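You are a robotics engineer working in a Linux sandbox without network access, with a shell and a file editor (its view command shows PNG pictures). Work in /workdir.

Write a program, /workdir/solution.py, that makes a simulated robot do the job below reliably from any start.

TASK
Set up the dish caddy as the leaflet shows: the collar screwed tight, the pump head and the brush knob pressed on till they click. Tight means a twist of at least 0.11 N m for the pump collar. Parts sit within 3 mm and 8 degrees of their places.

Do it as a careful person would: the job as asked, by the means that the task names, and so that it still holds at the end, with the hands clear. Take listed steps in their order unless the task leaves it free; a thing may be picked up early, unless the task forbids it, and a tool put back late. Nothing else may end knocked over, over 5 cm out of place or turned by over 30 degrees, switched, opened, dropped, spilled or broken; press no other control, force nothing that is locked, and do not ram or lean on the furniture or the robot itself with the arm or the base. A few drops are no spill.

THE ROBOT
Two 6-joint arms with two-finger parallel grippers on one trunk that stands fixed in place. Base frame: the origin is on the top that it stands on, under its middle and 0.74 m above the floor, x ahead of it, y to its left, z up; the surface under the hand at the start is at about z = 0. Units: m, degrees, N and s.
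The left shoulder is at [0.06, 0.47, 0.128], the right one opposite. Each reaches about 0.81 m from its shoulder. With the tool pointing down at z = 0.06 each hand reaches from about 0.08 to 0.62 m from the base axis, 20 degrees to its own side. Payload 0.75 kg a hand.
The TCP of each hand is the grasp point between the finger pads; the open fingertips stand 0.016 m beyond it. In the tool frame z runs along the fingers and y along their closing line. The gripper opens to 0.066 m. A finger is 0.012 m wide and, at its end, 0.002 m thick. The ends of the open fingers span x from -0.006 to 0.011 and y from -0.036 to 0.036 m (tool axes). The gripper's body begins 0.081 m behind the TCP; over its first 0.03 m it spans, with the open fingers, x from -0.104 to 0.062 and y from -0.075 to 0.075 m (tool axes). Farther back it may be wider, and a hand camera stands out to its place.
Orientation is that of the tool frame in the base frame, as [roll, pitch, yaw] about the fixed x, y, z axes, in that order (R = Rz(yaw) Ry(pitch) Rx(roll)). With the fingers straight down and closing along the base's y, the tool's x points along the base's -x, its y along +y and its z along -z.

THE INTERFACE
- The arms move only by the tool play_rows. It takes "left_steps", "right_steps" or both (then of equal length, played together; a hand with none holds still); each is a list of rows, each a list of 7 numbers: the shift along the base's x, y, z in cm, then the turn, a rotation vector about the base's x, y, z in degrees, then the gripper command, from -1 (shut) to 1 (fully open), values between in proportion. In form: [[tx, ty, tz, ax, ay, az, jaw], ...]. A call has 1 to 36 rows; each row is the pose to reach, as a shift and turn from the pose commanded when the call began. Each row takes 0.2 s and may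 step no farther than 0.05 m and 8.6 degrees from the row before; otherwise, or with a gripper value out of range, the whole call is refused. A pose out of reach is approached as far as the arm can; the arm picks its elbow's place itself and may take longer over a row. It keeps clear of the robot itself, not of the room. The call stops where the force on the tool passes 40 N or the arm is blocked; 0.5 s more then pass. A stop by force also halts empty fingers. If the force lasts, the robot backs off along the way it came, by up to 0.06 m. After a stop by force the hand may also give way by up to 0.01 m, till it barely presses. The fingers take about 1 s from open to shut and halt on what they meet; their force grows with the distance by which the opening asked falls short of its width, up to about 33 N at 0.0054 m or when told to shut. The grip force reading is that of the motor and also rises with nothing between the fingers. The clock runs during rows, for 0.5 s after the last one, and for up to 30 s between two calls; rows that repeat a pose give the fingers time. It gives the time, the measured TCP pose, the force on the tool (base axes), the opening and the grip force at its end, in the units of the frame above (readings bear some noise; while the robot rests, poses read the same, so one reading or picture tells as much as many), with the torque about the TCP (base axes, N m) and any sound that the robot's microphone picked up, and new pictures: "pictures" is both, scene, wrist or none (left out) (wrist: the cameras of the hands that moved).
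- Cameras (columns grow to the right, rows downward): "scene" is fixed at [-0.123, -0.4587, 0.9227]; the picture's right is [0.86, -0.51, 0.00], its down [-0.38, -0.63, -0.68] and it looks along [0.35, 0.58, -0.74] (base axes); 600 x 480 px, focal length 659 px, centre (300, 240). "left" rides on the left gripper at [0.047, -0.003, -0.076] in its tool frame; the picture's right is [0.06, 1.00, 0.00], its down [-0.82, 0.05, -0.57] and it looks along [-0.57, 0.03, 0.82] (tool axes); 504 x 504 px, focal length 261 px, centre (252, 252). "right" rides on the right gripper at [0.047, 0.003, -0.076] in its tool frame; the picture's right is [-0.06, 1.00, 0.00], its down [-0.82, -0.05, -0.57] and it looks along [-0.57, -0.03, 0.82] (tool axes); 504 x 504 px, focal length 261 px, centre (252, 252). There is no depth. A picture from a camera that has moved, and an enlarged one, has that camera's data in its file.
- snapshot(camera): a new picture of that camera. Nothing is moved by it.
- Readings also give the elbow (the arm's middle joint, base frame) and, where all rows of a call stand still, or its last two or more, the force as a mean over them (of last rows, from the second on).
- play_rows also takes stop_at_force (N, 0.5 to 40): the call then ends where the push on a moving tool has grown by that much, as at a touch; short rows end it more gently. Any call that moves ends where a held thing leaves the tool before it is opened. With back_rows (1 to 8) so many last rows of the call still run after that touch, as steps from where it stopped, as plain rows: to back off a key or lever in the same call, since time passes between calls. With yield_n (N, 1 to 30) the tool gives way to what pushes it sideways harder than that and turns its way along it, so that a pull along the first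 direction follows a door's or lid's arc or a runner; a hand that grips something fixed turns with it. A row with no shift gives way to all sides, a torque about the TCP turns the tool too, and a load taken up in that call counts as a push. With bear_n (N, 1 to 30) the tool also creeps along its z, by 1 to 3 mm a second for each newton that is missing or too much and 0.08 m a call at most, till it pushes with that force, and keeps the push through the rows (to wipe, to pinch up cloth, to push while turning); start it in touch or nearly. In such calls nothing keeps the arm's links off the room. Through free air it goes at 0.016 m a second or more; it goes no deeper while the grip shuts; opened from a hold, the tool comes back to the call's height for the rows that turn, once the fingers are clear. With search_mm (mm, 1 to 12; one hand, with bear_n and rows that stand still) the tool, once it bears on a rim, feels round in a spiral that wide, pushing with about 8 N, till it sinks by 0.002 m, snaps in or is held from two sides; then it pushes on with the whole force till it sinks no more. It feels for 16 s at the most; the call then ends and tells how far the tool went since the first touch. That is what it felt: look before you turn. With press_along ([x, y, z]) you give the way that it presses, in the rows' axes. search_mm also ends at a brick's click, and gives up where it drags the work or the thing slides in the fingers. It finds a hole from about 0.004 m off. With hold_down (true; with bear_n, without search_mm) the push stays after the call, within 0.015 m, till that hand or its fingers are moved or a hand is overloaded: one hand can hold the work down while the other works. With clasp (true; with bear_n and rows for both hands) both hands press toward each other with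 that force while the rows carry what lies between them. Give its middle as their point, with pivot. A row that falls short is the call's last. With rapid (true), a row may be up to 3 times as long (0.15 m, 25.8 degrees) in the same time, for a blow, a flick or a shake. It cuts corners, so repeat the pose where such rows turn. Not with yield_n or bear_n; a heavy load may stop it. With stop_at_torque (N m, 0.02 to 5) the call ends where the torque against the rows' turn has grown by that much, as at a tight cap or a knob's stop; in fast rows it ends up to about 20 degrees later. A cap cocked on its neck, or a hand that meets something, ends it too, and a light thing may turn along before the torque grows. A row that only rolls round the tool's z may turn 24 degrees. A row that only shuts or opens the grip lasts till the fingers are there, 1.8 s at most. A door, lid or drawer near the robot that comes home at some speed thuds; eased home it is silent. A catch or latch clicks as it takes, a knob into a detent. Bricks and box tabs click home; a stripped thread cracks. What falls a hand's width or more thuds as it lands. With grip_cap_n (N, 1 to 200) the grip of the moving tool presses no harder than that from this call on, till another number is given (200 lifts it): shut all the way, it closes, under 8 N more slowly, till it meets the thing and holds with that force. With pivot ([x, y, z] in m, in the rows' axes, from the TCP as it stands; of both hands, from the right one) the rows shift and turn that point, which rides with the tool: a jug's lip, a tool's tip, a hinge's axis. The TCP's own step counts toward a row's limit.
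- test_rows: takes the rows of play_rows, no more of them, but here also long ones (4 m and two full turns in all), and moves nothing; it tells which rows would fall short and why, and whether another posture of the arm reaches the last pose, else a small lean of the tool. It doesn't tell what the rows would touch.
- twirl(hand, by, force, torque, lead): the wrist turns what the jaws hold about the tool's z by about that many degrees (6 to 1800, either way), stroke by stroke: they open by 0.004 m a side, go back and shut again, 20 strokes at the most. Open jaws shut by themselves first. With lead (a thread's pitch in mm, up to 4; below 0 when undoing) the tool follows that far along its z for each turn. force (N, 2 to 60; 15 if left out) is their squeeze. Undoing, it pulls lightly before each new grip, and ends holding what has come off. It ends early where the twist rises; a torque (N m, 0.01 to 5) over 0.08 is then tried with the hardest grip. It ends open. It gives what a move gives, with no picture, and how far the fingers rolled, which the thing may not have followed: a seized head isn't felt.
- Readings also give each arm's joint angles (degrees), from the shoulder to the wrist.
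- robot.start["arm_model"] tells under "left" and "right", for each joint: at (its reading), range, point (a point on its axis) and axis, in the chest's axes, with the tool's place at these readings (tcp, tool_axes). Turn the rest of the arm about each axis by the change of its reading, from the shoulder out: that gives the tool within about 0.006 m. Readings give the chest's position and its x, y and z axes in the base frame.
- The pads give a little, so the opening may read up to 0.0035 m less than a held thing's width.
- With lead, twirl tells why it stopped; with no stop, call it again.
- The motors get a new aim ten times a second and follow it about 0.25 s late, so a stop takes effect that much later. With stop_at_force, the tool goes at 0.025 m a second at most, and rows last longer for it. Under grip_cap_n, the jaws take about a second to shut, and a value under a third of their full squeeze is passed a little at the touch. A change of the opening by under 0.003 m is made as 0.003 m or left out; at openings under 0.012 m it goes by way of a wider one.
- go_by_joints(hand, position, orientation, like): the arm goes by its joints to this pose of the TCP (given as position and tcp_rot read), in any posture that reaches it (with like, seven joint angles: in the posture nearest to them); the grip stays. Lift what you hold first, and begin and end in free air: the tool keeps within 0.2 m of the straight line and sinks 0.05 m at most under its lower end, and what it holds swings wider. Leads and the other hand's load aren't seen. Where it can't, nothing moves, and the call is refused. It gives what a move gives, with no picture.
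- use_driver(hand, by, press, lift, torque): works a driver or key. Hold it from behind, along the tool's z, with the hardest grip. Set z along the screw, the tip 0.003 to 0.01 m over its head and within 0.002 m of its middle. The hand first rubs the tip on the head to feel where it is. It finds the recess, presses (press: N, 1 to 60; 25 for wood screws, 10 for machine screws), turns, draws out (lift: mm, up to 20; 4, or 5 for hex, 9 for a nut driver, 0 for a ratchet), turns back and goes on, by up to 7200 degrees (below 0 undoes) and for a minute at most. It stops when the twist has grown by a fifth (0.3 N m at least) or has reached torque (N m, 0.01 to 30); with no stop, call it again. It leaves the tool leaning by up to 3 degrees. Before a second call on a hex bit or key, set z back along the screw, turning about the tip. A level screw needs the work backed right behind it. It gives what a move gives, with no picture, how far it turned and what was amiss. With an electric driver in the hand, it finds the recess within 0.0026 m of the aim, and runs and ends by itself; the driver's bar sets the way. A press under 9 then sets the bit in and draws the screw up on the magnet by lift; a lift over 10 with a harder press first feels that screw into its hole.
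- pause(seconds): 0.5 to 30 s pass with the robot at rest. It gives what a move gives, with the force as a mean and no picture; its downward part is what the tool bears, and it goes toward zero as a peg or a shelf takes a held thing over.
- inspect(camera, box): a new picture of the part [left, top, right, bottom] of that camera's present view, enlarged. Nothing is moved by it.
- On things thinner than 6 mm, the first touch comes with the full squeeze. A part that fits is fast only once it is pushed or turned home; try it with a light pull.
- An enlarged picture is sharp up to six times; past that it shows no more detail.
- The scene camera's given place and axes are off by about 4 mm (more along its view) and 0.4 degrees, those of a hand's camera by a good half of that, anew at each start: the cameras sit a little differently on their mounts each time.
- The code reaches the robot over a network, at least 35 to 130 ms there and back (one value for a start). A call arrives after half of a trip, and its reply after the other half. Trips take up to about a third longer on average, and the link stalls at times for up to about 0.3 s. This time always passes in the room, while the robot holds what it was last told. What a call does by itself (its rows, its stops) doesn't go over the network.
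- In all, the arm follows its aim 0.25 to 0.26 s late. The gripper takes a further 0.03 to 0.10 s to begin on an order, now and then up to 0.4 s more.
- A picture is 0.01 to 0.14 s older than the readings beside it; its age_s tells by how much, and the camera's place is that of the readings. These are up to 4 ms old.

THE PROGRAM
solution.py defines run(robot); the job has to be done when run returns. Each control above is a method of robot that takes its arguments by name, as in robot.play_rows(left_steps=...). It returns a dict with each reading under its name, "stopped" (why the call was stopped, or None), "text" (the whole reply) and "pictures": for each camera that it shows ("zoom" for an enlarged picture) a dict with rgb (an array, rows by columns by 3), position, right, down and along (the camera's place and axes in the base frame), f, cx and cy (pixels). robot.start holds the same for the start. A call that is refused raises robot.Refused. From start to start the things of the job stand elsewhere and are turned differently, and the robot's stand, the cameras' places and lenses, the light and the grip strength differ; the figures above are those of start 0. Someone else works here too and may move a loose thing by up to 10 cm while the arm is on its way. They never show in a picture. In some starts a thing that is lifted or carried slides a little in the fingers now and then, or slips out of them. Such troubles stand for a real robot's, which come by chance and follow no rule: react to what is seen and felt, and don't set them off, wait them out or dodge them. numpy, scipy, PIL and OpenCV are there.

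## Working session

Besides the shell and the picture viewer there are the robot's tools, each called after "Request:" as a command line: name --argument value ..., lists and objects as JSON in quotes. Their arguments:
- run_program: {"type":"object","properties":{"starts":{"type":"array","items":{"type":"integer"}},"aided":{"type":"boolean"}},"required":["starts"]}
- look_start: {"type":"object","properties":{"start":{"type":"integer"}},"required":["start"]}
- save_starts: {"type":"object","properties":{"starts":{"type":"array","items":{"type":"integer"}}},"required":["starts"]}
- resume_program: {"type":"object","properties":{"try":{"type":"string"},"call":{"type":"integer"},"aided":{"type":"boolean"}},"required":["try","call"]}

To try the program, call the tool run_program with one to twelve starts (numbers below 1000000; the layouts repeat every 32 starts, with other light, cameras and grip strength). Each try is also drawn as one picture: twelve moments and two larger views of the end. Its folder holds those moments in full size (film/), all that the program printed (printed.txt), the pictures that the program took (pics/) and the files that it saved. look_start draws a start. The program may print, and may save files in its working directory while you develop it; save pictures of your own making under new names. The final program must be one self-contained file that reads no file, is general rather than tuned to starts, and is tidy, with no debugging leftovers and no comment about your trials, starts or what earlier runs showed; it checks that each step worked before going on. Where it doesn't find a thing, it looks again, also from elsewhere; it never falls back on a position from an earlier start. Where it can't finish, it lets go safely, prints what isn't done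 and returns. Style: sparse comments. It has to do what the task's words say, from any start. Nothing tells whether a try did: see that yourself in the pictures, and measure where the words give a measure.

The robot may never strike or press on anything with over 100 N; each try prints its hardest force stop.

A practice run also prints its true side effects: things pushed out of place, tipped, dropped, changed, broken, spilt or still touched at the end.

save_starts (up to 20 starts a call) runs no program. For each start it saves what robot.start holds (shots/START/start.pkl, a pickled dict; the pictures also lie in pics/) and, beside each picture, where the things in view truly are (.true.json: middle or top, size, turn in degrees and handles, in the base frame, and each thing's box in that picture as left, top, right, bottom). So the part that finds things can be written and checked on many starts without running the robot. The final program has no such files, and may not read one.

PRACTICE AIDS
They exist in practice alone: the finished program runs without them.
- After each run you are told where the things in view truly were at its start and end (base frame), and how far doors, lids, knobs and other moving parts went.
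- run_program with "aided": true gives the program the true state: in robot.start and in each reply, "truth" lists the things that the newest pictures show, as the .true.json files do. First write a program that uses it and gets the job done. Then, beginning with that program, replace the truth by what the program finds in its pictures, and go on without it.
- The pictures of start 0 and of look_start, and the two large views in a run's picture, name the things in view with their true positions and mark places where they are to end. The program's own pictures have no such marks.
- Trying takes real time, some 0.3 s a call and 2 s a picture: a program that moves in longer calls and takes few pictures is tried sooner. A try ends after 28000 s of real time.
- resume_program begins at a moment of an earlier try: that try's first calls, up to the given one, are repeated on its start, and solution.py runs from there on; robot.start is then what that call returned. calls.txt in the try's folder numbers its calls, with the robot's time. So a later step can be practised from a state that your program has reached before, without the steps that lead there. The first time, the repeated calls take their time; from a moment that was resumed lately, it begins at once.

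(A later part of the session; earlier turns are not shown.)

Request:
run_program --starts '[331,332,333,334,335,336,337,338,339,340,341]' --aided false

```text
start 331: the program ran to its end; ended at 655 s after 366 calls; force stops 0; side effects: none; picture: runs/044_start331/film.png
truly, at the start (base frame, m): stoneware caddy middle [0.346, 0.226, 0.017], turned -94.0 degrees; amber soap bottle middle [0.442, 0.427, 0.052], turned -27.0 degrees; soap pump middle [0.326, 0.398, 0.068], turned -104.0 degrees; drip cup middle [0.243, 0.312, 0.013], turned 96.0 degrees; pot brush middle [0.256, 0.071, 0.023], turned 39.0 degrees; sponge basket middle [0.398, 0.005, 0.023], turned 51.0 degrees; dry orange sponge middle [0.448, 0.174, 0.036], turned 167.0 degrees; pump collar middle [0.321, 0.53, 0.008], turned -59.0 degrees; pump head middle [0.17, 0.057, 0.009], turned -148.0 degrees; brush knob middle [0.203, -0.021, 0.014], turned 17.0 degrees; burr ring middle [0.405, -0.365, 0.012], turned -90.0 degrees; shaft bridge middle [0.325, -0.37, 0.008], turned -90.0 degrees; wooden pump holder middle [0.326, 0.398, 0.023], turned -104.0 degrees; mill case middle [0.365, -0.24, 0.037], turned -90.0 degrees; coffee mill leaflet middle [0.614, -0.24, 0.133], turned -90.0 degrees; grounds drawer middle [0.245, -0.242, 0.018], turned 0.0 degrees
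truly, at the end (base frame, m): stoneware caddy middle [0.347, 0.225, 0.017], turned -94.0 degrees; amber soap bottle middle [0.352, 0.288, 0.058], turned 86.0 degrees; soap pump middle [0.352, 0.289, 0.079], turned -125.0 degrees; drip cup middle [0.347, 0.221, 0.033], turned -175.0 degrees; pot brush middle [0.347, 0.221, 0.046], turned 58.0 degrees; sponge basket middle [0.342, 0.157, 0.029], turned 86.0 degrees; dry orange sponge middle [0.342, 0.157, 0.045], turned 86.0 degrees; pump collar middle [0.352, 0.288, 0.106], turned -34.0 degrees; pump head middle [0.34, 0.29, 0.138], turned -94.0 degrees; brush knob middle [0.347, 0.221, 0.073], turned -101.0 degrees; wooden pump holder middle [0.327, 0.398, 0.023], turned -104.0 degrees; mill crank middle [0.255, -0.377, 0.019], turned -90.0 degrees; shaft bridge middle [0.325, -0.37, 0.008], turned -90.0 degrees; burr ring middle [0.405, -0.365, 0.012], turned -90.0 degrees; mill case middle [0.365, -0.24, 0.037], turned -90.0 degrees; grounds drawer middle [0.245, -0.242, 0.018], turned 0.0 degrees
The caddy is set up.

start 332: the program ran to its end; ended at 887 s after 463 calls; force stops 0; side effects: none; picture: runs/044_start332/film.png
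truly, at the start (base frame, m): stoneware caddy middle [0.339, 0.142, 0.017], turned 8.0 degrees; amber soap bottle middle [0.374, 0.302, 0.052], turned 114.0 degrees; soap pump middle [0.235, 0.376, 0.068], turned -100.0 degrees; drip cup middle [0.38, 0.411, 0.013], turned 60.0 degrees; pot brush middle [0.139, 0.194, 0.023], turned -112.0 degrees; sponge basket middle [0.316, 0.021, 0.023], turned 177.0 degrees; dry orange sponge middle [0.365, -0.078, 0.036], turned 108.0 degrees; pump collar middle [0.289, 0.25, 0.008], turned 105.0 degrees; pump head middle [0.139, 0.327, 0.009], turned -95.0 degrees; brush knob middle [0.172, -0.052, 0.014], turned 145.0 degrees; burr ring middle [0.355, -0.415, 0.012], turned -90.0 degrees; shaft bridge middle [0.275, -0.42, 0.008], turned -90.0 degrees; mill case middle [0.315, -0.29, 0.037], turned -90.0 degrees; mill crank middle [0.205, -0.427, 0.019], turned -90.0 degrees; coffee mill leaflet middle [0.564, -0.29, 0.133], turned -90.0 degrees; wooden pump holder middle [0.235, 0.376, 0.023], turned -100.0 degrees
truly, at the end (base frame, m): stoneware caddy middle [0.34, 0.141, 0.017], turned 8.0 degrees; amber soap bottle middle [0.277, 0.131, 0.058], turned 98.0 degrees; soap pump middle [0.277, 0.131, 0.079], turned -129.0 degrees; drip cup middle [0.344, 0.141, 0.033], turned 10.0 degrees; pot brush middle [0.345, 0.141, 0.046], turned -64.0 degrees; sponge basket middle [0.408, 0.151, 0.029], turned -172.0 degrees; dry orange sponge middle [0.408, 0.15, 0.045], turned -173.0 degrees; pump collar middle [0.277, 0.131, 0.106], turned -1.0 degrees; pump head middle [0.279, 0.119, 0.138], turned 8.0 degrees; brush knob middle [0.345, 0.141, 0.073], turned 101.0 degrees; burr ring middle [0.355, -0.415, 0.012], turned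 -90.0 degrees; wooden pump holder middle [0.236, 0.375, 0.023], turned -100.0 degrees; shaft bridge middle [0.275, -0.42, 0.008], turned -90.0 degrees; mill crank middle [0.205, -0.427, 0.019], turned -90.0 degrees; mill case middle [0.315, -0.29, 0.037], turned -90.0 degrees; coarse strainer middle [0.25, 0.67, 0.019], turned -90.0 degrees
The caddy is set up.

start 333: the program ran to its end; ended at 1315 s after 497 calls; force stops 0; side effects: none; picture: runs/044_start333/film.png
truly, at the start (base frame, m): stoneware caddy middle [0.301, 0.098, 0.017], turned 83.0 degrees; amber soap bottle middle [0.027, 0.302, 0.052], turned -110.0 degrees; soap pump middle [0.226, 0.325, 0.068], turned -71.0 degrees; drip cup middle [0.32, 0.28, 0.013], turned -19.0 degrees; pot brush middle [0.058, 0.119, 0.023], turned -112.0 degrees; sponge basket middle [0.1, -0.047, 0.023], turned -8.0 degrees; dry orange sponge middle [0.4, 0.208, 0.036], turned 164.0 degrees; pump collar middle [0.178, 0.181, 0.008], turned -126.0 degrees; pump head middle [0.219, 0.26, 0.009], turned -79.0 degrees; brush knob middle [0.282, -0.049, 0.014], turned -165.0 degrees; bean hopper middle [0.215, -0.165, 0.017], turned -90.0 degrees; burr shaft middle [0.365, -0.18, 0.052], turned -90.0 degrees; knurled grind nut middle [0.3, -0.17, 0.005], turned -90.0 degrees; wooden pump holder middle [0.226, 0.325, 0.023], turned -71.0 degrees; dish caddy leaflet middle [0.543, 0.155, 0.133], turned -88.0 degrees; mill case middle [0.315, -0.29, 0.037], turned -90.0 degrees
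truly, at the end (base frame, m): stoneware caddy middle [0.301, 0.097, 0.017], turned 83.0 degrees; amber soap bottle middle [0.294, 0.034, 0.058], turned -6.0 degrees; soap pump middle [0.294, 0.033, 0.079], turned -81.0 degrees; drip cup middle [0.302, 0.101, 0.033], turned 61.0 degrees; pot brush middle [0.302, 0.101, 0.046], turned -67.0 degrees; sponge basket middle [0.304, 0.165, 0.043], turned 82.0 degrees; dry orange sponge middle [0.4, 0.208, 0.036], turned 164.0 degrees; pump collar middle [0.294, 0.034, 0.106], turned -143.0 degrees; pump head middle [0.306, 0.032, 0.138], turned 85.0 degrees; brush knob middle [0.302, 0.101, 0.073], turned -174.0 degrees; burr ring middle [0.355, -0.415, 0.012], turned -90.0 degrees; shaft bridge middle [0.275, -0.42, 0.008], turned -90.0 degrees; wooden pump holder middle [0.226, 0.325, 0.023], turned -71.0 degrees; mill case middle [0.315, -0.29, 0.037], turned -90.0 degrees; coarse strainer middle [0.25, 0.67, 0.019], turned -90.0 degrees; coffee mill leaflet middle [0.564, -0.29, 0.133], turned -90.0 degrees
basket: stopped in row 3 (left hand): the held thing left the tool; the commanded pose is now the measured one
basket: there is no way to grip it
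basket: there is no way to grip it
basket: there is no way to grip it
basket: there is no way to grip it
basket: there is no way to grip it
basket: there is no way to grip it
Stopped: the basket could not be fitted
Not done: basket, sponge

start 334: the program ran to its end; ended at 743 s after 413 calls; force stops 0; side effects: none; picture: runs/044_start334/film.png
truly, at the start (base frame, m): stoneware caddy middle [0.23, 0.156, 0.017], turned -3.0 degrees; amber soap bottle middle [0.307, 0.055, 0.052], turned 9.0 degrees; soap pump middle [0.399, 0.315, 0.068], turned -83.0 degrees; drip cup middle [0.045, 0.174, 0.013], turned 77.0 degrees; pot brush middle [0.108, -0.096, 0.023], turned 178.0 degrees; sponge basket middle [0.126, 0.035, 0.023], turned 34.0 degrees; dry orange sponge middle [0.268, -0.064, 0.036], turned 64.0 degrees; pump collar middle [0.309, 0.432, 0.008], turned -96.0 degrees; pump head middle [0.158, 0.329, 0.009], turned -41.0 degrees; brush knob middle [0.33, 0.351, 0.014], turned 53.0 degrees; burr ring middle [0.355, -0.415, 0.012], turned -90.0 degrees; shaft bridge middle [0.275, -0.42, 0.008], turned -90.0 degrees; mill case middle [0.315, -0.29, 0.037], turned -90.0 degrees; mill crank middle [0.205, -0.427, 0.019], turned -90.0 degrees; coffee mill leaflet middle [0.564, -0.29, 0.133], turned -90.0 degrees; grounds drawer middle [0.195, -0.292, 0.018], turned 0.0 degrees
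truly, at the end (base frame, m): stoneware caddy middle [0.23, 0.155, 0.017], turned -3.0 degrees; amber soap bottle middle [0.167, 0.157, 0.058], turned -3.0 degrees; soap pump middle [0.167, 0.158, 0.079], turned -106.0 degrees; drip cup middle [0.235, 0.154, 0.033], turned -137.0 degrees; pot brush middle [0.235, 0.154, 0.046], turned 128.0 degrees; sponge basket middle [0.299, 0.151, 0.029], turned -3.0 degrees; dry orange sponge middle [0.299, 0.151, 0.045], turned -3.0 degrees; pump collar middle [0.167, 0.157, 0.106], turned 178.0 degrees; pump head middle [0.166, 0.146, 0.138], turned -2.0 degrees; brush knob middle [0.235, 0.154, 0.073], turned -78.0 degrees; burr ring middle [0.355, -0.415, 0.012], turned -90.0 degrees; shaft bridge middle [0.275, -0.42, 0.008], turned -90.0 degrees; mill crank middle [0.205, -0.427, 0.019], turned -90.0 degrees; mill case middle [0.315, -0.29, 0.037], turned -90.0 degrees; wooden pump holder middle [0.398, 0.315, 0.023], turned -83.0 degrees; coarse strainer middle [0.25, 0.67, 0.019], turned -90.0 degrees
The caddy is set up.

start 335: the program ran to its end; ended at 761 s after 421 calls; force stops 0; side effects: none; picture: runs/044_start335/film.png
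truly, at the start (base frame, m): stoneware caddy middle [0.294, 0.225, 0.017], turned -88.0 degrees; amber soap bottle middle [0.341, 0.378, 0.052], turned -142.0 degrees; soap pump middle [0.262, 0.401, 0.068], turned -93.0 degrees; drip cup middle [0.04, 0.112, 0.013], turned 101.0 degrees; pot brush middle [0.27, 0.002, 0.023], turned 141.0 degrees; sponge basket middle [0.411, 0.14, 0.023], turned -85.0 degrees; dry orange sponge middle [0.177, 0.149, 0.036], turned 75.0 degrees; pump collar middle [0.15, 0.373, 0.008], turned -6.0 degrees; pump head middle [0.25, 0.078, 0.009], turned 27.0 degrees; brush knob middle [0.396, -0.021, 0.014], turned -43.0 degrees; burr ring middle [0.355, -0.365, 0.012], turned -90.0 degrees; shaft bridge middle [0.275, -0.37, 0.008], turned -90.0 degrees; wooden pump holder middle [0.262, 0.401, 0.023], turned -93.0 degrees; mill crank middle [0.205, -0.377, 0.019], turned -90.0 degrees; mill case middle [0.315, -0.24, 0.037], turned -90.0 degrees; coffee mill leaflet middle [0.564, -0.24, 0.133], turned -90.0 degrees
truly, at the end (base frame, m): stoneware caddy middle [0.294, 0.224, 0.017], turned -88.0 degrees; amber soap bottle middle [0.292, 0.288, 0.058], turned -178.0 degrees; soap pump middle [0.292, 0.287, 0.079], turned -113.0 degrees; drip cup middle [0.294, 0.22, 0.033], turned 32.0 degrees; pot brush middle [0.294, 0.22, 0.046], turned 3.0 degrees; sponge basket middle [0.296, 0.156, 0.029], turned 92.0 degrees; dry orange sponge middle [0.296, 0.156, 0.045], turned 92.0 degrees; pump collar middle [0.292, 0.288, 0.106], turned 2.0 degrees; pump head middle [0.28, 0.287, 0.139], turned -89.0 degrees; brush knob middle [0.294, 0.22, 0.073], turned -175.0 degrees; wooden pump holder middle [0.262, 0.401, 0.023], turned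 -93.0 degrees; burr ring middle [0.355, -0.365, 0.012], turned -90.0 degrees; shaft bridge middle [0.275, -0.37, 0.008], turned -90.0 degrees; mill crank middle [0.205, -0.377, 0.019], turned -90.0 degrees; mill case middle [0.315, -0.24, 0.037], turned -90.0 degrees; coarse strainer middle [0.25, 0.72, 0.019], turned -90.0 degrees
The caddy is set up.

start 336: the program ran to its end; ended at 677 s after 383 calls; force stops 0; side effects: none; picture: runs/044_start336/film.png
truly, at the start (base frame, m): stoneware caddy middle [0.299, 0.169, 0.017], turned -85.0 degrees; amber soap bottle middle [0.406, 0.184, 0.052], turned -30.0 degrees; soap pump middle [0.258, 0.371, 0.068], turned -126.0 degrees; drip cup middle [0.111, 0.139, 0.013], turned -120.0 degrees; pot brush middle [0.095, 0.277, 0.023], turned 113.0 degrees; sponge basket middle [0.278, 0.03, 0.023], turned -88.0 degrees; dry orange sponge middle [0.337, -0.041, 0.036], turned -89.0 degrees; pump collar middle [0.403, 0.388, 0.008], turned -11.0 degrees; pump head middle [0.406, 0.317, 0.009], turned 119.0 degrees; brush knob middle [0.136, -0.026, 0.014], turned -66.0 degrees; burr ring middle [0.355, -0.415, 0.012], turned -90.0 degrees; wooden pump holder middle [0.258, 0.371, 0.023], turned -126.0 degrees; mill case middle [0.315, -0.29, 0.037], turned -90.0 degrees; mill crank middle [0.205, -0.427, 0.019], turned -90.0 degrees; coffee mill leaflet middle [0.564, -0.29, 0.133], turned -90.0 degrees; grounds drawer middle [0.195, -0.292, 0.018], turned 0.0 degrees
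truly, at the end (base frame, m): stoneware caddy middle [0.299, 0.169, 0.017], turned -85.0 degrees; amber soap bottle middle [0.295, 0.232, 0.058], turned 5.0 degrees; soap pump middle [0.295, 0.233, 0.079], turned -134.0 degrees; drip cup middle [0.3, 0.165, 0.033], turned -99.0 degrees; pot brush middle [0.3, 0.165, 0.046], turned 158.0 degrees; sponge basket middle [0.305, 0.101, 0.029], turned -85.0 degrees; dry orange sponge middle [0.304, 0.101, 0.045], turned -85.0 degrees; pump collar middle [0.295, 0.232, 0.106], turned -84.0 degrees; pump head middle [0.282, 0.232, 0.139], turned -86.0 degrees; brush knob middle [0.3, 0.165, 0.073], turned -165.0 degrees; burr ring middle [0.355, -0.415, 0.012], turned -90.0 degrees; wooden pump holder middle [0.258, 0.371, 0.023], turned -126.0 degrees; shaft bridge middle [0.275, -0.42, 0.008], turned -90.0 degrees; mill crank middle [0.205, -0.427, 0.019], turned -90.0 degrees; mill case middle [0.315, -0.29, 0.037], turned -90.0 degrees; coarse strainer middle [0.25, 0.67, 0.019], turned -90.0 degrees
The caddy is set up.

start 337: the program ran to its end; ended at 821 s after 428 calls; force stops 0; side effects: none; picture: runs/044_start337/film.png
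truly, at the start (base frame, m): stoneware caddy middle [0.364, 0.206, 0.017], turned -89.0 degrees; amber soap bottle middle [0.456, 0.217, 0.052], turned -93.0 degrees; soap pump middle [0.437, 0.387, 0.068], turned -81.0 degrees; drip cup middle [0.202, -0.012, 0.013], turned -18.0 degrees; pot brush middle [0.236, 0.267, 0.023], turned -87.0 degrees; sponge basket middle [0.416, -0.035, 0.023], turned -61.0 degrees; dry orange sponge middle [0.369, -0.111, 0.036], turned -107.0 degrees; pump collar middle [0.38, 0.035, 0.008], turned 170.0 degrees; pump head middle [0.234, 0.174, 0.009], turned -129.0 degrees; brush knob middle [0.158, 0.161, 0.014], turned -117.0 degrees; burr ring middle [0.405, -0.415, 0.012], turned -90.0 degrees; shaft bridge middle [0.325, -0.42, 0.008], turned -90.0 degrees; mill case middle [0.365, -0.29, 0.037], turned -90.0 degrees; coffee mill leaflet middle [0.614, -0.29, 0.133], turned -90.0 degrees; wooden pump holder middle [0.437, 0.387, 0.023], turned -81.0 degrees; burr shaft middle [0.415, -0.18, 0.052], turned -90.0 degrees
truly, at the end (base frame, m): stoneware caddy middle [0.364, 0.205, 0.017], turned -90.0 degrees; amber soap bottle middle [0.364, 0.269, 0.058], turned 0.0 degrees; soap pump middle [0.364, 0.269, 0.079], turned -100.0 degrees; drip cup middle [0.365, 0.201, 0.033], turned -144.0 degrees; pot brush middle [0.365, 0.201, 0.046], turned -18.0 degrees; sponge basket middle [0.365, 0.137, 0.029], turned 90.0 degrees; dry orange sponge middle [0.365, 0.138, 0.045], turned 90.0 degrees; pump collar middle [0.364, 0.269, 0.106], turned -175.0 degrees; pump head middle [0.352, 0.269, 0.138], turned -89.0 degrees; brush knob middle [0.365, 0.201, 0.073], turned -91.0 degrees; mill crank middle [0.255, -0.427,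 0.019], turned -90.0 degrees; shaft bridge middle [0.325, -0.42, 0.008], turned -90.0 degrees; burr ring middle [0.405, -0.415, 0.012], turned -90.0 degrees; wooden pump holder middle [0.437, 0.387, 0.023], turned -81.0 degrees; mill case middle [0.365, -0.29, 0.037], turned -90.0 degrees; coarse strainer middle [0.3, 0.67, 0.019], turned -90.0 degrees
The caddy is set up.

start 338: the program ran to its end; ended at 1096 s after 565 calls; force stops 0; side effects: none; picture: runs/044_start338/film.png
truly, at the start (base frame, m): stoneware caddy middle [0.404, 0.138, 0.017], turned -111.0 degrees; amber soap bottle middle [0.345, 0.434, 0.052], turned -36.0 degrees; soap pump middle [0.335, 0.331, 0.068], turned -115.0 degrees; drip cup middle [0.256, 0.451, 0.013], turned 108.0 degrees; pot brush middle [0.299, -0.015, 0.023], turned 118.0 degrees; sponge basket middle [0.148, 0.028, 0.023], turned 176.0 degrees; dry orange sponge middle [0.427, -0.015, 0.036], turned 73.0 degrees; pump collar middle [0.106, 0.223, 0.008], turned -112.0 degrees; pump head middle [0.234, 0.17, 0.009], turned -65.0 degrees; brush knob middle [0.274, 0.101, 0.014], turned -30.0 degrees; wooden pump holder middle [0.335, 0.331, 0.023], turned -115.0 degrees; bean hopper middle [0.265, -0.115, 0.017], turned -90.0 degrees; knurled grind nut middle [0.35, -0.12, 0.005], turned -90.0 degrees; burr shaft middle [0.415, -0.13, 0.052], turned -90.0 degrees; mill case middle [0.365, -0.24, 0.037], turned -90.0 degrees; grounds drawer middle [0.245, -0.242, 0.018], turned 0.0 degrees
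truly, at the end (base frame, m): stoneware caddy middle [0.405, 0.136, 0.017], turned -111.0 degrees; amber soap bottle middle [0.428, 0.195, 0.058], turned -111.0 degrees; soap pump middle [0.428, 0.195, 0.079], turned -113.0 degrees; drip cup middle [0.404, 0.131, 0.033], turned 27.0 degrees; pot brush middle [0.403, 0.132, 0.046], turned -23.0 degrees; sponge basket middle [0.381, 0.073, 0.029], turned -111.0 degrees; dry orange sponge middle [0.381, 0.072, 0.045], turned 69.0 degrees; pump collar middle [0.428, 0.195, 0.106], turned -76.0 degrees; pump head middle [0.417, 0.199, 0.138], turned -110.0 degrees; brush knob middle [0.403, 0.132, 0.073], turned -28.0 degrees; wooden pump holder middle [0.334, 0.331, 0.023], turned -114.0 degrees; mill crank middle [0.255, -0.377, 0.019], turned -90.0 degrees; shaft bridge middle [0.325, -0.37, 0.008], turned -90.0 degrees; burr ring middle [0.405, -0.365, 0.012], turned -90.0 degrees; mill case middle [0.365, -0.24, 0.037], turned -90.0 degrees; grounds drawer middle [0.245, -0.242, 0.018], turned 0.0 degrees
basket: stopped in row 15 (left hand): the held thing left the tool; the commanded pose is now the measured one
The caddy is set up.

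start 339: the program ran to its end; ended at 713 s after 389 calls; force stops 0; side effects: none; picture: runs/044_start339/film.png
truly, at the start (base frame, m): stoneware caddy middle [0.363, 0.219, 0.017], turned -80.0 degrees; amber soap bottle middle [0.236, 0.298, 0.052], turned 135.0 degrees; soap pump middle [0.2, 0.379, 0.068], turned -128.0 degrees; drip cup middle [0.14, 0.053, 0.013], turned 36.0 degrees; pot brush middle [0.254, 0.05, 0.023], turned 51.0 degrees; sponge basket middle [0.357, 0.054, 0.023], turned -66.0 degrees; dry orange sponge middle [0.472, 0.152, 0.036], turned 160.0 degrees; pump collar middle [0.394, 0.433, 0.008], turned 122.0 degrees; pump head middle [0.27, 0.412, 0.009], turned 161.0 degrees; brush knob middle [0.432, 0.051, 0.014], turned -2.0 degrees; bean hopper middle [0.265, -0.115, 0.017], turned -90.0 degrees; knurled grind nut middle [0.35, -0.12, 0.005], turned -90.0 degrees; burr shaft middle [0.415, -0.13, 0.052], turned -90.0 degrees; wooden pump holder middle [0.2, 0.379, 0.023], turned -128.0 degrees; mill case middle [0.365, -0.24, 0.037], turned -90.0 degrees; grounds drawer middle [0.245, -0.242, 0.018], turned 0.0 degrees
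truly, at the end (base frame, m): stoneware caddy middle [0.364, 0.218, 0.017], turned -80.0 degrees; amber soap bottle middle [0.354, 0.281, 0.058], turned 100.0 degrees; soap pump middle [0.354, 0.281, 0.079], turned -130.0 degrees; drip cup middle [0.365, 0.213, 0.033], turned 33.0 degrees; pot brush middle [0.365, 0.213, 0.046], turned 62.0 degrees; sponge basket middle [0.376, 0.151, 0.029], turned -80.0 degrees; dry orange sponge middle [0.377, 0.15, 0.045], turned 100.0 degrees; pump collar middle [0.354, 0.281, 0.106], turned 79.0 degrees; pump head middle [0.341, 0.279, 0.138], turned -79.0 degrees; brush knob middle [0.365, 0.213, 0.073], turned 149.0 degrees; mill crank middle [0.255, -0.377, 0.019], turned -90.0 degrees; shaft bridge middle [0.325, -0.37, 0.008], turned -90.0 degrees; wooden pump holder middle [0.201, 0.379, 0.023], turned -128.0 degrees; burr ring middle [0.405, -0.365, 0.012], turned -90.0 degrees; mill case middle [0.365, -0.24, 0.037], turned -90.0 degrees; coarse strainer middle [0.3, 0.72, 0.019], turned -90.0 degrees
The caddy is set up.

start 340: the program ran to its end; ended at 766 s after 424 calls; force stops 0; side effects: none; picture: runs/044_start340/film.png
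truly, at the start (base frame, m): stoneware caddy middle [0.305, 0.16, 0.017], turned -90.0 degrees; amber soap bottle middle [0.206, 0.277, 0.052], turned -92.0 degrees; soap pump middle [0.354, 0.378, 0.068], turned -79.0 degrees; drip cup middle [0.324, 0.471, 0.013], turned 88.0 degrees; pot brush middle [0.353, -0.012, 0.023], turned 23.0 degrees; sponge basket middle [0.097, 0.021, 0.023], turned 10.0 degrees; dry orange sponge middle [0.229, -0.015, 0.036], turned -19.0 degrees; pump collar middle [0.172, 0.377, 0.008], turned -96.0 degrees; pump head middle [0.416, 0.13, 0.009], turned -137.0 degrees; brush knob middle [0.166, 0.189, 0.014], turned 42.0 degrees; wooden pump holder middle [0.354, 0.378, 0.023], turned -79.0 degrees; bean hopper middle [0.215, -0.165, 0.017], turned -90.0 degrees; knurled grind nut middle [0.3, -0.17, 0.005], turned -90.0 degrees; burr shaft middle [0.365, -0.18, 0.052], turned -90.0 degrees; dish caddy leaflet middle [0.564, 0.16, 0.133], turned -90.0 degrees; mill case middle [0.315, -0.29, 0.037], turned -90.0 degrees
truly, at the end (base frame, m): stoneware caddy middle [0.306, 0.159, 0.017], turned -90.0 degrees; amber soap bottle middle [0.306, 0.223, 0.058], turned -90.0 degrees; soap pump middle [0.306, 0.222, 0.079], turned -110.0 degrees; drip cup middle [0.306, 0.155, 0.033], turned 26.0 degrees; pot brush middle [0.306, 0.154, 0.046], turned -133.0 degrees; sponge basket middle [0.306, 0.091, 0.029], turned 90.0 degrees; dry orange sponge middle [0.306, 0.092, 0.045], turned 90.0 degrees; pump collar middle [0.306, 0.223, 0.106], turned -164.0 degrees; pump head middle [0.293, 0.222, 0.138], turned -90.0 degrees; brush knob middle [0.306, 0.154, 0.073], turned 91.0 degrees; wooden pump holder middle [0.355, 0.378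, 0.023], turned -79.0 degrees; burr ring middle [0.355, -0.415, 0.012], turned -90.0 degrees; shaft bridge middle [0.275, -0.42, 0.008], turned -90.0 degrees; mill case middle [0.315, -0.29, 0.037], turned -90.0 degrees; coarse strainer middle [0.25, 0.67, 0.019], turned -90.0 degrees; coffee mill leaflet middle [0.564, -0.29, 0.133], turned -90.0 degrees
The caddy is set up.

start 341: the program ran to its end; ended at 740 s after 418 calls; force stops 0; side effects: none; picture: runs/044_start341/film.png
truly, at the start (base frame, m): stoneware caddy middle [0.347, 0.145, 0.017], turned 151.0 degrees; amber soap bottle middle [0.409, 0.332, 0.052], turned -14.0 degrees; soap pump middle [0.204, 0.324, 0.068], turned -82.0 degrees; drip cup middle [0.268, 0.003, 0.013], turned -2.0 degrees; pot brush middle [0.159, -0.081, 0.023], turned -18.0 degrees; sponge basket middle [0.142, 0.224, 0.023], turned -179.0 degrees; dry orange sponge middle [0.38, 0.001, 0.036], turned 88.0 degrees; pump collar middle [0.288, 0.276, 0.008], turned 106.0 degrees; pump head middle [0.327, 0.347, 0.009], turned -89.0 degrees; brush knob middle [0.193, 0.134, 0.014], turned 145.0 degrees; burr ring middle [0.355, -0.415, 0.012], turned -90.0 degrees; shaft bridge middle [0.275, -0.42, 0.008], turned -90.0 degrees; mill case middle [0.315, -0.29, 0.037], turned -90.0 degrees; mill crank middle [0.205, -0.427, 0.019], turned -90.0 degrees; coffee mill leaflet middle [0.564, -0.29, 0.133], turned -90.0 degrees; wooden pump holder middle [0.204, 0.324, 0.023], turned -82.0 degrees
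truly, at the end (base frame, m): stoneware caddy middle [0.348, 0.144, 0.017], turned 151.0 degrees; amber soap bottle middle [0.404, 0.112, 0.058], turned -29.0 degrees; soap pump middle [0.404, 0.113, 0.079], turned -78.0 degrees; drip cup middle [0.345, 0.146, 0.033], turned 111.0 degrees; pot brush middle [0.344, 0.145, 0.046], turned -3.0 degrees; sponge basket middle [0.288, 0.178, 0.029], turned 151.0 degrees; dry orange sponge middle [0.289, 0.177, 0.045], turned -30.0 degrees; pump collar middle [0.404, 0.112, 0.106], turned 95.0 degrees; pump head middle [0.41, 0.124, 0.139], turned 151.0 degrees; brush knob middle [0.344, 0.145, 0.073], turned -176.0 degrees; burr ring middle [0.355, -0.415, 0.012], turned -90.0 degrees; shaft bridge middle [0.275, -0.42, 0.008], turned -90.0 degrees; mill crank middle [0.205, -0.427, 0.019], turned -90.0 degrees; mill case middle [0.315, -0.29, 0.037], turned -90.0 degrees; wooden pump holder middle [0.204, 0.324, 0.023], turned -82.0 degrees; coarse strainer middle [0.25, 0.67, 0.019], turned -90.0 degrees
The caddy is set up.
```

View /workdir/runs/044_start333/film.png

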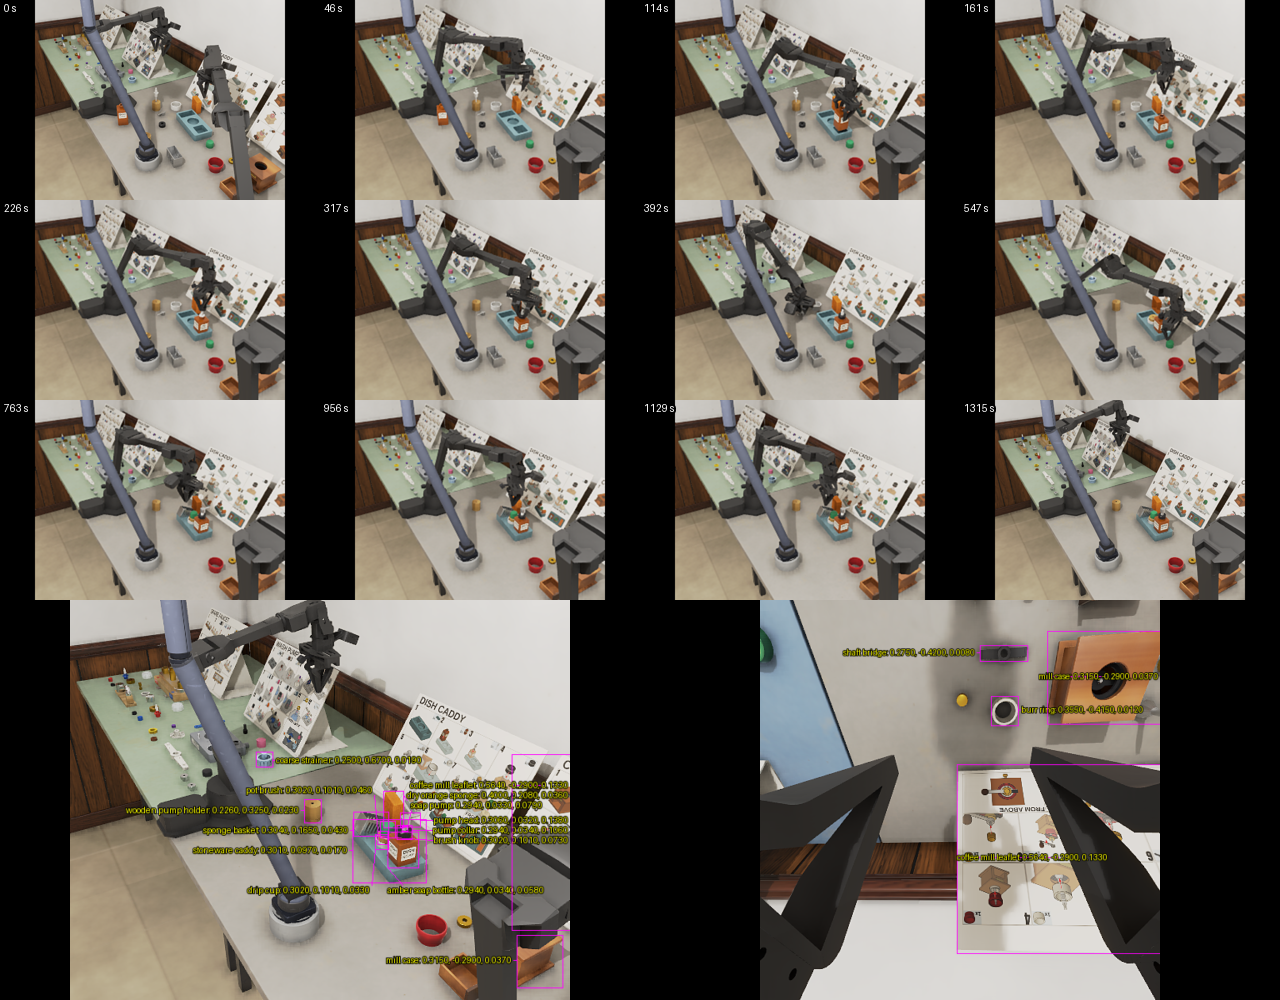

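```bash
cd /workdir && sed -n 300,402p src/h_job.py; sed -n '330,500p' runs/044_start333/calls.txt | awk '{printf "%s ", $0; if (NR%6==0) print ""}'; ls runs/044_start333/pics | tail -70 | tr '\n' ' '
```

```text
            mark, T = max(fits, key=lambda fit: fit[0])
            starts = slides(arm.hand, (-1.5, 0, 1.5), (-3, 0, 3), (-5, 0, 5)) @ T if mark < 0.8 else []
        mark, T = max(fits, key=lambda fit: fit[0])
        thing.grip(T, PAD)
        if T is fits[0][1]:
            thing.T = was
        else:
            self.check_spin(thing, view)
        dev_note("slide", round(100 * (fits[0][0] - doubt)), round(100 * mark), untwist(inv(pose(PAD)) @ thing.T @ inv(was) @ pose(PAD)) / spread(1, 1, 1, 1))  #dev

    def over(self, arm, seat, height, nudge=(0, 0)):
        """The tool pose that has the held part this far above the seat, and nudged along the hand's x and y."""
        thing = arm.held
        spin = yaw_of(inv(seat.world()) @ thing.world())
        if thing.part.symmetry:
            spin -= wrap(spin, 2 * np.pi / thing.part.symmetry)
        T = seat.world() @ pose((0, 0, height), yaw=spin) @ inv(thing.T)
        return shifted(T, T[:3, :2] @ nudge * (1, 1, 0))

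    def height_over(self, arm, seat):
        return (inv(seat.world()) @ arm.held.world())[2, 3]

    def line_up(self, arm, seat, height, nudge):
        for _ in range(4):
            target, foot = self.over(arm, seat, height, nudge), arm.held.T[:3, 3]
            arm.move(target, within=0.6 * MM, point=foot, tries=4)
            self.look(arm)
            off = arm.miss(self.over(arm, seat, height, nudge), arm.held.T[:3, 3])
            dev_note("offer", height / MM, off / MM)  #dev
            if np.hypot(*off[:2]) < 0.9 * MM:
                return

    def lower(self, arm, seat, gate, end, nudge):
        """Feel the way down through a gate; returns the height that the part has come to."""
        aim = reached = self.height_over(arm, seat)
        deepest = end if end > 0 else -0.002 if arm.hold.loose else -0.009
        while aim > deepest and not arm.clicked:
            lag = reached - aim
            if lag > (0.002 if reached < 0.002 else 0.004):
                break
            free = lag < 0.002 and aim < gate - 0.002
            aim = max(aim - 0.01, end) if free and aim > end + 0.003 else min(aim - 0.003, gate - 0.001)
            arm.follow(arm.line(self.over(arm, seat, aim, nudge), 0.006))
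            reached = self.height_over(arm, seat)
            dev_note("down", aim / MM, arm.miss(self.over(arm, seat, aim), arm.held.T[:3, 3]) / MM, np.array(arm.reply[arm.side + "_force"]))  #dev
        return reached

    def wiggle(self, arm, seat):
        """Circle the held part on the rim that it has caught on."""
        height, angles = self.height_over(arm, seat) - 0.0025, np.linspace(0, 4 * np.pi, 21)[1:]
        radii = 0.0022 * np.sqrt(np.abs(np.sin(angles / 4)))
        arm.follow([arm.joints(self.over(arm, seat, height, nudge) @ inv(arm.hand.T))
                    for nudge in zip(radii * np.cos(angles), radii * np.sin(angles))])
        dev_note("wiggled", height / MM + 2.5, self.height_over(arm, seat) / MM)  #dev

    def put(self, arm, seat, spin):
        """Carry the held part over its seat and let it down until it rests there."""
        thing, top = arm.held, seat.gates[0]
        for _ in range(3):
            self.go(arm, seat.world() @ pose((0, 0, top + 0.024), yaw=spin) @ inv(thing.T), 0.03)
            view, in_place = self.sight(arm, seat.parent) if seat.parent else (self.look(arm)[0], True)
            if in_place:
                break
        else:
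            raise Trouble(f"the {seat.parent.name} doesn't show clearly")
        self.check_slide(arm, view, seat)
        for nudge in NUDGES:
            resting = self.over(arm, seat, 0.0)
            if seat.parent and clearance(resting[None], arm.width, self.obstacles(thing))[0] < -MM:
                raise Trouble("it has slid in the fingers")
            for gate, end in zip(seat.gates, [*(np.array(seat.gates[1:]) + 0.006), 0.0]):
                self.line_up(arm, seat, gate + 0.004, nudge)
                reached = self.lower(arm, seat, gate, end, nudge)
                if arm.hold.clicks and seat.parent and not arm.clicked and reached > seat.inside:
                    self.wiggle(arm, seat)
                    reached = self.lower(arm, seat, gate, end, nudge)
                if reached > end + 0.0035:
                    break
            self.check_slide(arm, self.look(arm)[0], seat)
            dev_note("rests at", reached / MM, self.height_over(arm, seat) / MM)  #dev
            if arm.clicked or max(reached, self.height_over(arm, seat) - MM) < seat.inside:
                return
            arm.retreat(up(arm.hand.world(), top + 0.006 - self.height_over(arm, seat)))
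        raise Trouble("it doesn't go in")

    def press(self, arm, target, deepest):
        """Push straight down past a pose until the part under the hand clicks."""
        nudge = np.zeros(3)
        for depth in np.arange(0.004, deepest, 0.002):
            if arm.clicked or arm.push > 32:
                break
            arm.follow(arm.line(shifted(target, nudge - (0, 0, depth)), 0.006))
            nudge[:2] -= 0.6 * arm.miss(target)[:2]
            dev_note("press", depth / MM, arm.miss(target) / MM, np.array(arm.reply[arm.side + "_force"]))  #dev

    def press_on_top(self, arm, thing):
        """Press a part home with the shut fingertips."""
        grasps = np.array([grasp_pose(thing.shape.height, yaw * DEG, 0) for yaw in range(0, 360, 30)])
        poses = thing.world() @ grasps
        cost = posture_costs(arm, [(poses, 0.0), (up(poses, 0.03), 0.0)], self.obstacles(thing))
        arm.opening = 0.03
        self.go(arm, up(poses[cost.argmin()], 0.03), 0.03)
        if not self.sight(arm, thing)[1]:
330 615.7 s play_rows 331 617.1 s play_rows 332 617.9 s play_rows 333 619.6 s play_rows 334 621.2 s play_rows 335 622.8 s play_rows 
336 624.5 s play_rows 337 625.9 s play_rows 338 627.1 s play_rows 339 627.9 s play_rows 340 629.0 s play_rows 341 630.4 s play_rows 
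342 632.6 s play_rows 343 633.4 s play_rows 344 639.6 s play_rows 345 640.4 s play_rows 346 641.8 s play_rows 347 643.4 s play_rows 
348 644.4 s play_rows 349 646.8 s play_rows 350 647.8 s play_rows 351 648.5 s play_rows 352 650.0 s play_rows 353 658.0 s play_rows 
354 659.7 s play_rows 355 660.5 s play_rows 356 663.1 s play_rows 357 664.3 s play_rows 358 665.5 s play_rows 359 666.7 s play_rows 
360 667.4 s play_rows 361 669.2 s play_rows 362 670.2 s play_rows 363 671.4 s play_rows 364 673.0 s play_rows 365 678.1 s play_rows 
366 678.9 s play_rows 367 686.0 s play_rows 368 686.8 s play_rows 369 693.8 s play_rows 370 694.6 s play_rows 371 706.9 s play_rows 
372 711.7 s play_rows 373 712.5 s play_rows 374 719.7 s play_rows 375 720.5 s play_rows 376 727.7 s play_rows 377 728.5 s play_rows 
378 743.1 s play_rows 379 747.8 s play_rows 380 748.6 s play_rows 381 755.7 s play_rows 382 756.4 s play_rows 383 763.5 s play_rows 
384 764.2 s play_rows 385 770.1 s play_rows 386 777.9 s play_rows 387 782.5 s play_rows 388 783.3 s play_rows 389 790.3 s play_rows 
390 791.1 s play_rows 391 798.1 s play_rows 392 798.9 s play_rows 393 810.8 s play_rows 394 815.6 s play_rows 395 816.4 s play_rows 
396 823.6 s play_rows 397 824.4 s play_rows 398 831.6 s play_rows 399 832.4 s play_rows 400 848.2 s play_rows 401 853.0 s play_rows 
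402 853.7 s play_rows 403 860.8 s play_rows 404 861.5 s play_rows 405 868.6 s play_rows 406 869.4 s play_rows 407 875.9 s play_rows 
408 883.7 s play_rows 409 888.3 s play_rows 410 889.1 s play_rows 411 896.1 s play_rows 412 896.9 s play_rows 413 903.9 s play_rows 
414 904.7 s play_rows 415 916.9 s play_rows 416 921.7 s play_rows 417 922.5 s play_rows 418 929.7 s play_rows 419 930.5 s play_rows 
420 937.7 s play_rows 421 938.5 s play_rows 422 956.0 s play_rows 423 960.8 s play_rows 424 961.6 s play_rows 425 968.7 s play_rows 
426 969.4 s play_rows 427 976.5 s play_rows 428 977.2 s play_rows 429 983.0 s play_rows 430 990.9 s play_rows 431 995.5 s play_rows 
432 996.2 s play_rows 433 1003.2 s play_rows 434 1004.0 s play_rows 435 1011.0 s play_rows 436 1011.8 s play_rows 437 1023.9 s play_rows 
438 1028.7 s play_rows 439 1029.4 s play_rows 440 1036.7 s play_rows 441 1037.4 s play_rows 442 1044.7 s play_rows 443 1045.4 s play_rows 
444 1061.3 s play_rows 445 1066.1 s play_rows 446 1066.9 s play_rows 447 1073.9 s play_rows 448 1074.7 s play_rows 449 1081.7 s play_rows 
450 1082.5 s play_rows 451 1088.2 s play_rows 452 1096.0 s play_rows 453 1100.6 s play_rows 454 1101.4 s play_rows 455 1108.4 s play_rows 
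456 1109.2 s play_rows 457 1116.2 s play_rows 458 1117.0 s play_rows 459 1129.1 s play_rows 460 1133.9 s play_rows 461 1134.7 s play_rows 
462 1141.9 s play_rows 463 1142.7 s play_rows 464 1149.9 s play_rows 465 1150.7 s play_rows 466 1167.1 s play_rows 467 1171.9 s play_rows 
468 1172.7 s play_rows 469 1179.7 s play_rows 470 1180.5 s play_rows 471 1187.5 s play_rows 472 1188.3 s play_rows 473 1194.4 s play_rows 
474 1202.3 s play_rows 475 1206.8 s play_rows 476 1207.6 s play_rows 477 1214.6 s play_rows 478 1215.4 s play_rows 479 1222.5 s play_rows 
480 1223.2 s play_rows 481 1235.8 s play_rows 482 1240.6 s play_rows 483 1241.4 s play_rows 484 1248.7 s play_rows 485 1249.4 s play_rows 
486 1256.7 s play_rows 487 1257.5 s play_rows 488 1275.1 s play_rows 489 1279.9 s play_rows 490 1280.7 s play_rows 491 1287.7 s play_rows 
492 1288.5 s play_rows 493 1295.5 s play_rows 494 1296.3 s play_rows 495 1302.4 s play_rows 496 1310.2 s play_rows 497 1314.6 s play_rows 
460_left.json 460_left.png 463_left.json 463_left.png 466_left.json 466_left.png 468_left.json 468_left.png 470_left.json 470_left.png 474_left.json 474_left.png 476_left.json 476_left.png 478_left.json 478_left.png 482_left.json 482_left.png 484_left.json 484_left.png 487_left.json 487_left.png 490_left.json 490_left.png 492_left.json 492_left.png 494_left.json 494_left.png 498_left.json 498_left.png 500_left.json 500_left.png 502_left.json 502_left.png 506_left.json 506_left.png 508_left.json 508_left.png 510_left.json 510_left.png 514_left.json 514_left.png 516_left.json 516_left.png 518_left.json 518_left.png 521_left.json 521_left.png 523_left.json 523_left.png 525_left.json 525_left.png 530_left.json 530_left.png 532_left.json 532_left.png 534_left.json 534_left.png 537_left.json 537_left.png 539_left.json 539_left.png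 541_left.json 541_left.png 545_left.json 545_left.png 547_left.json 547_left.png 549_left.json 549_left.png 
```

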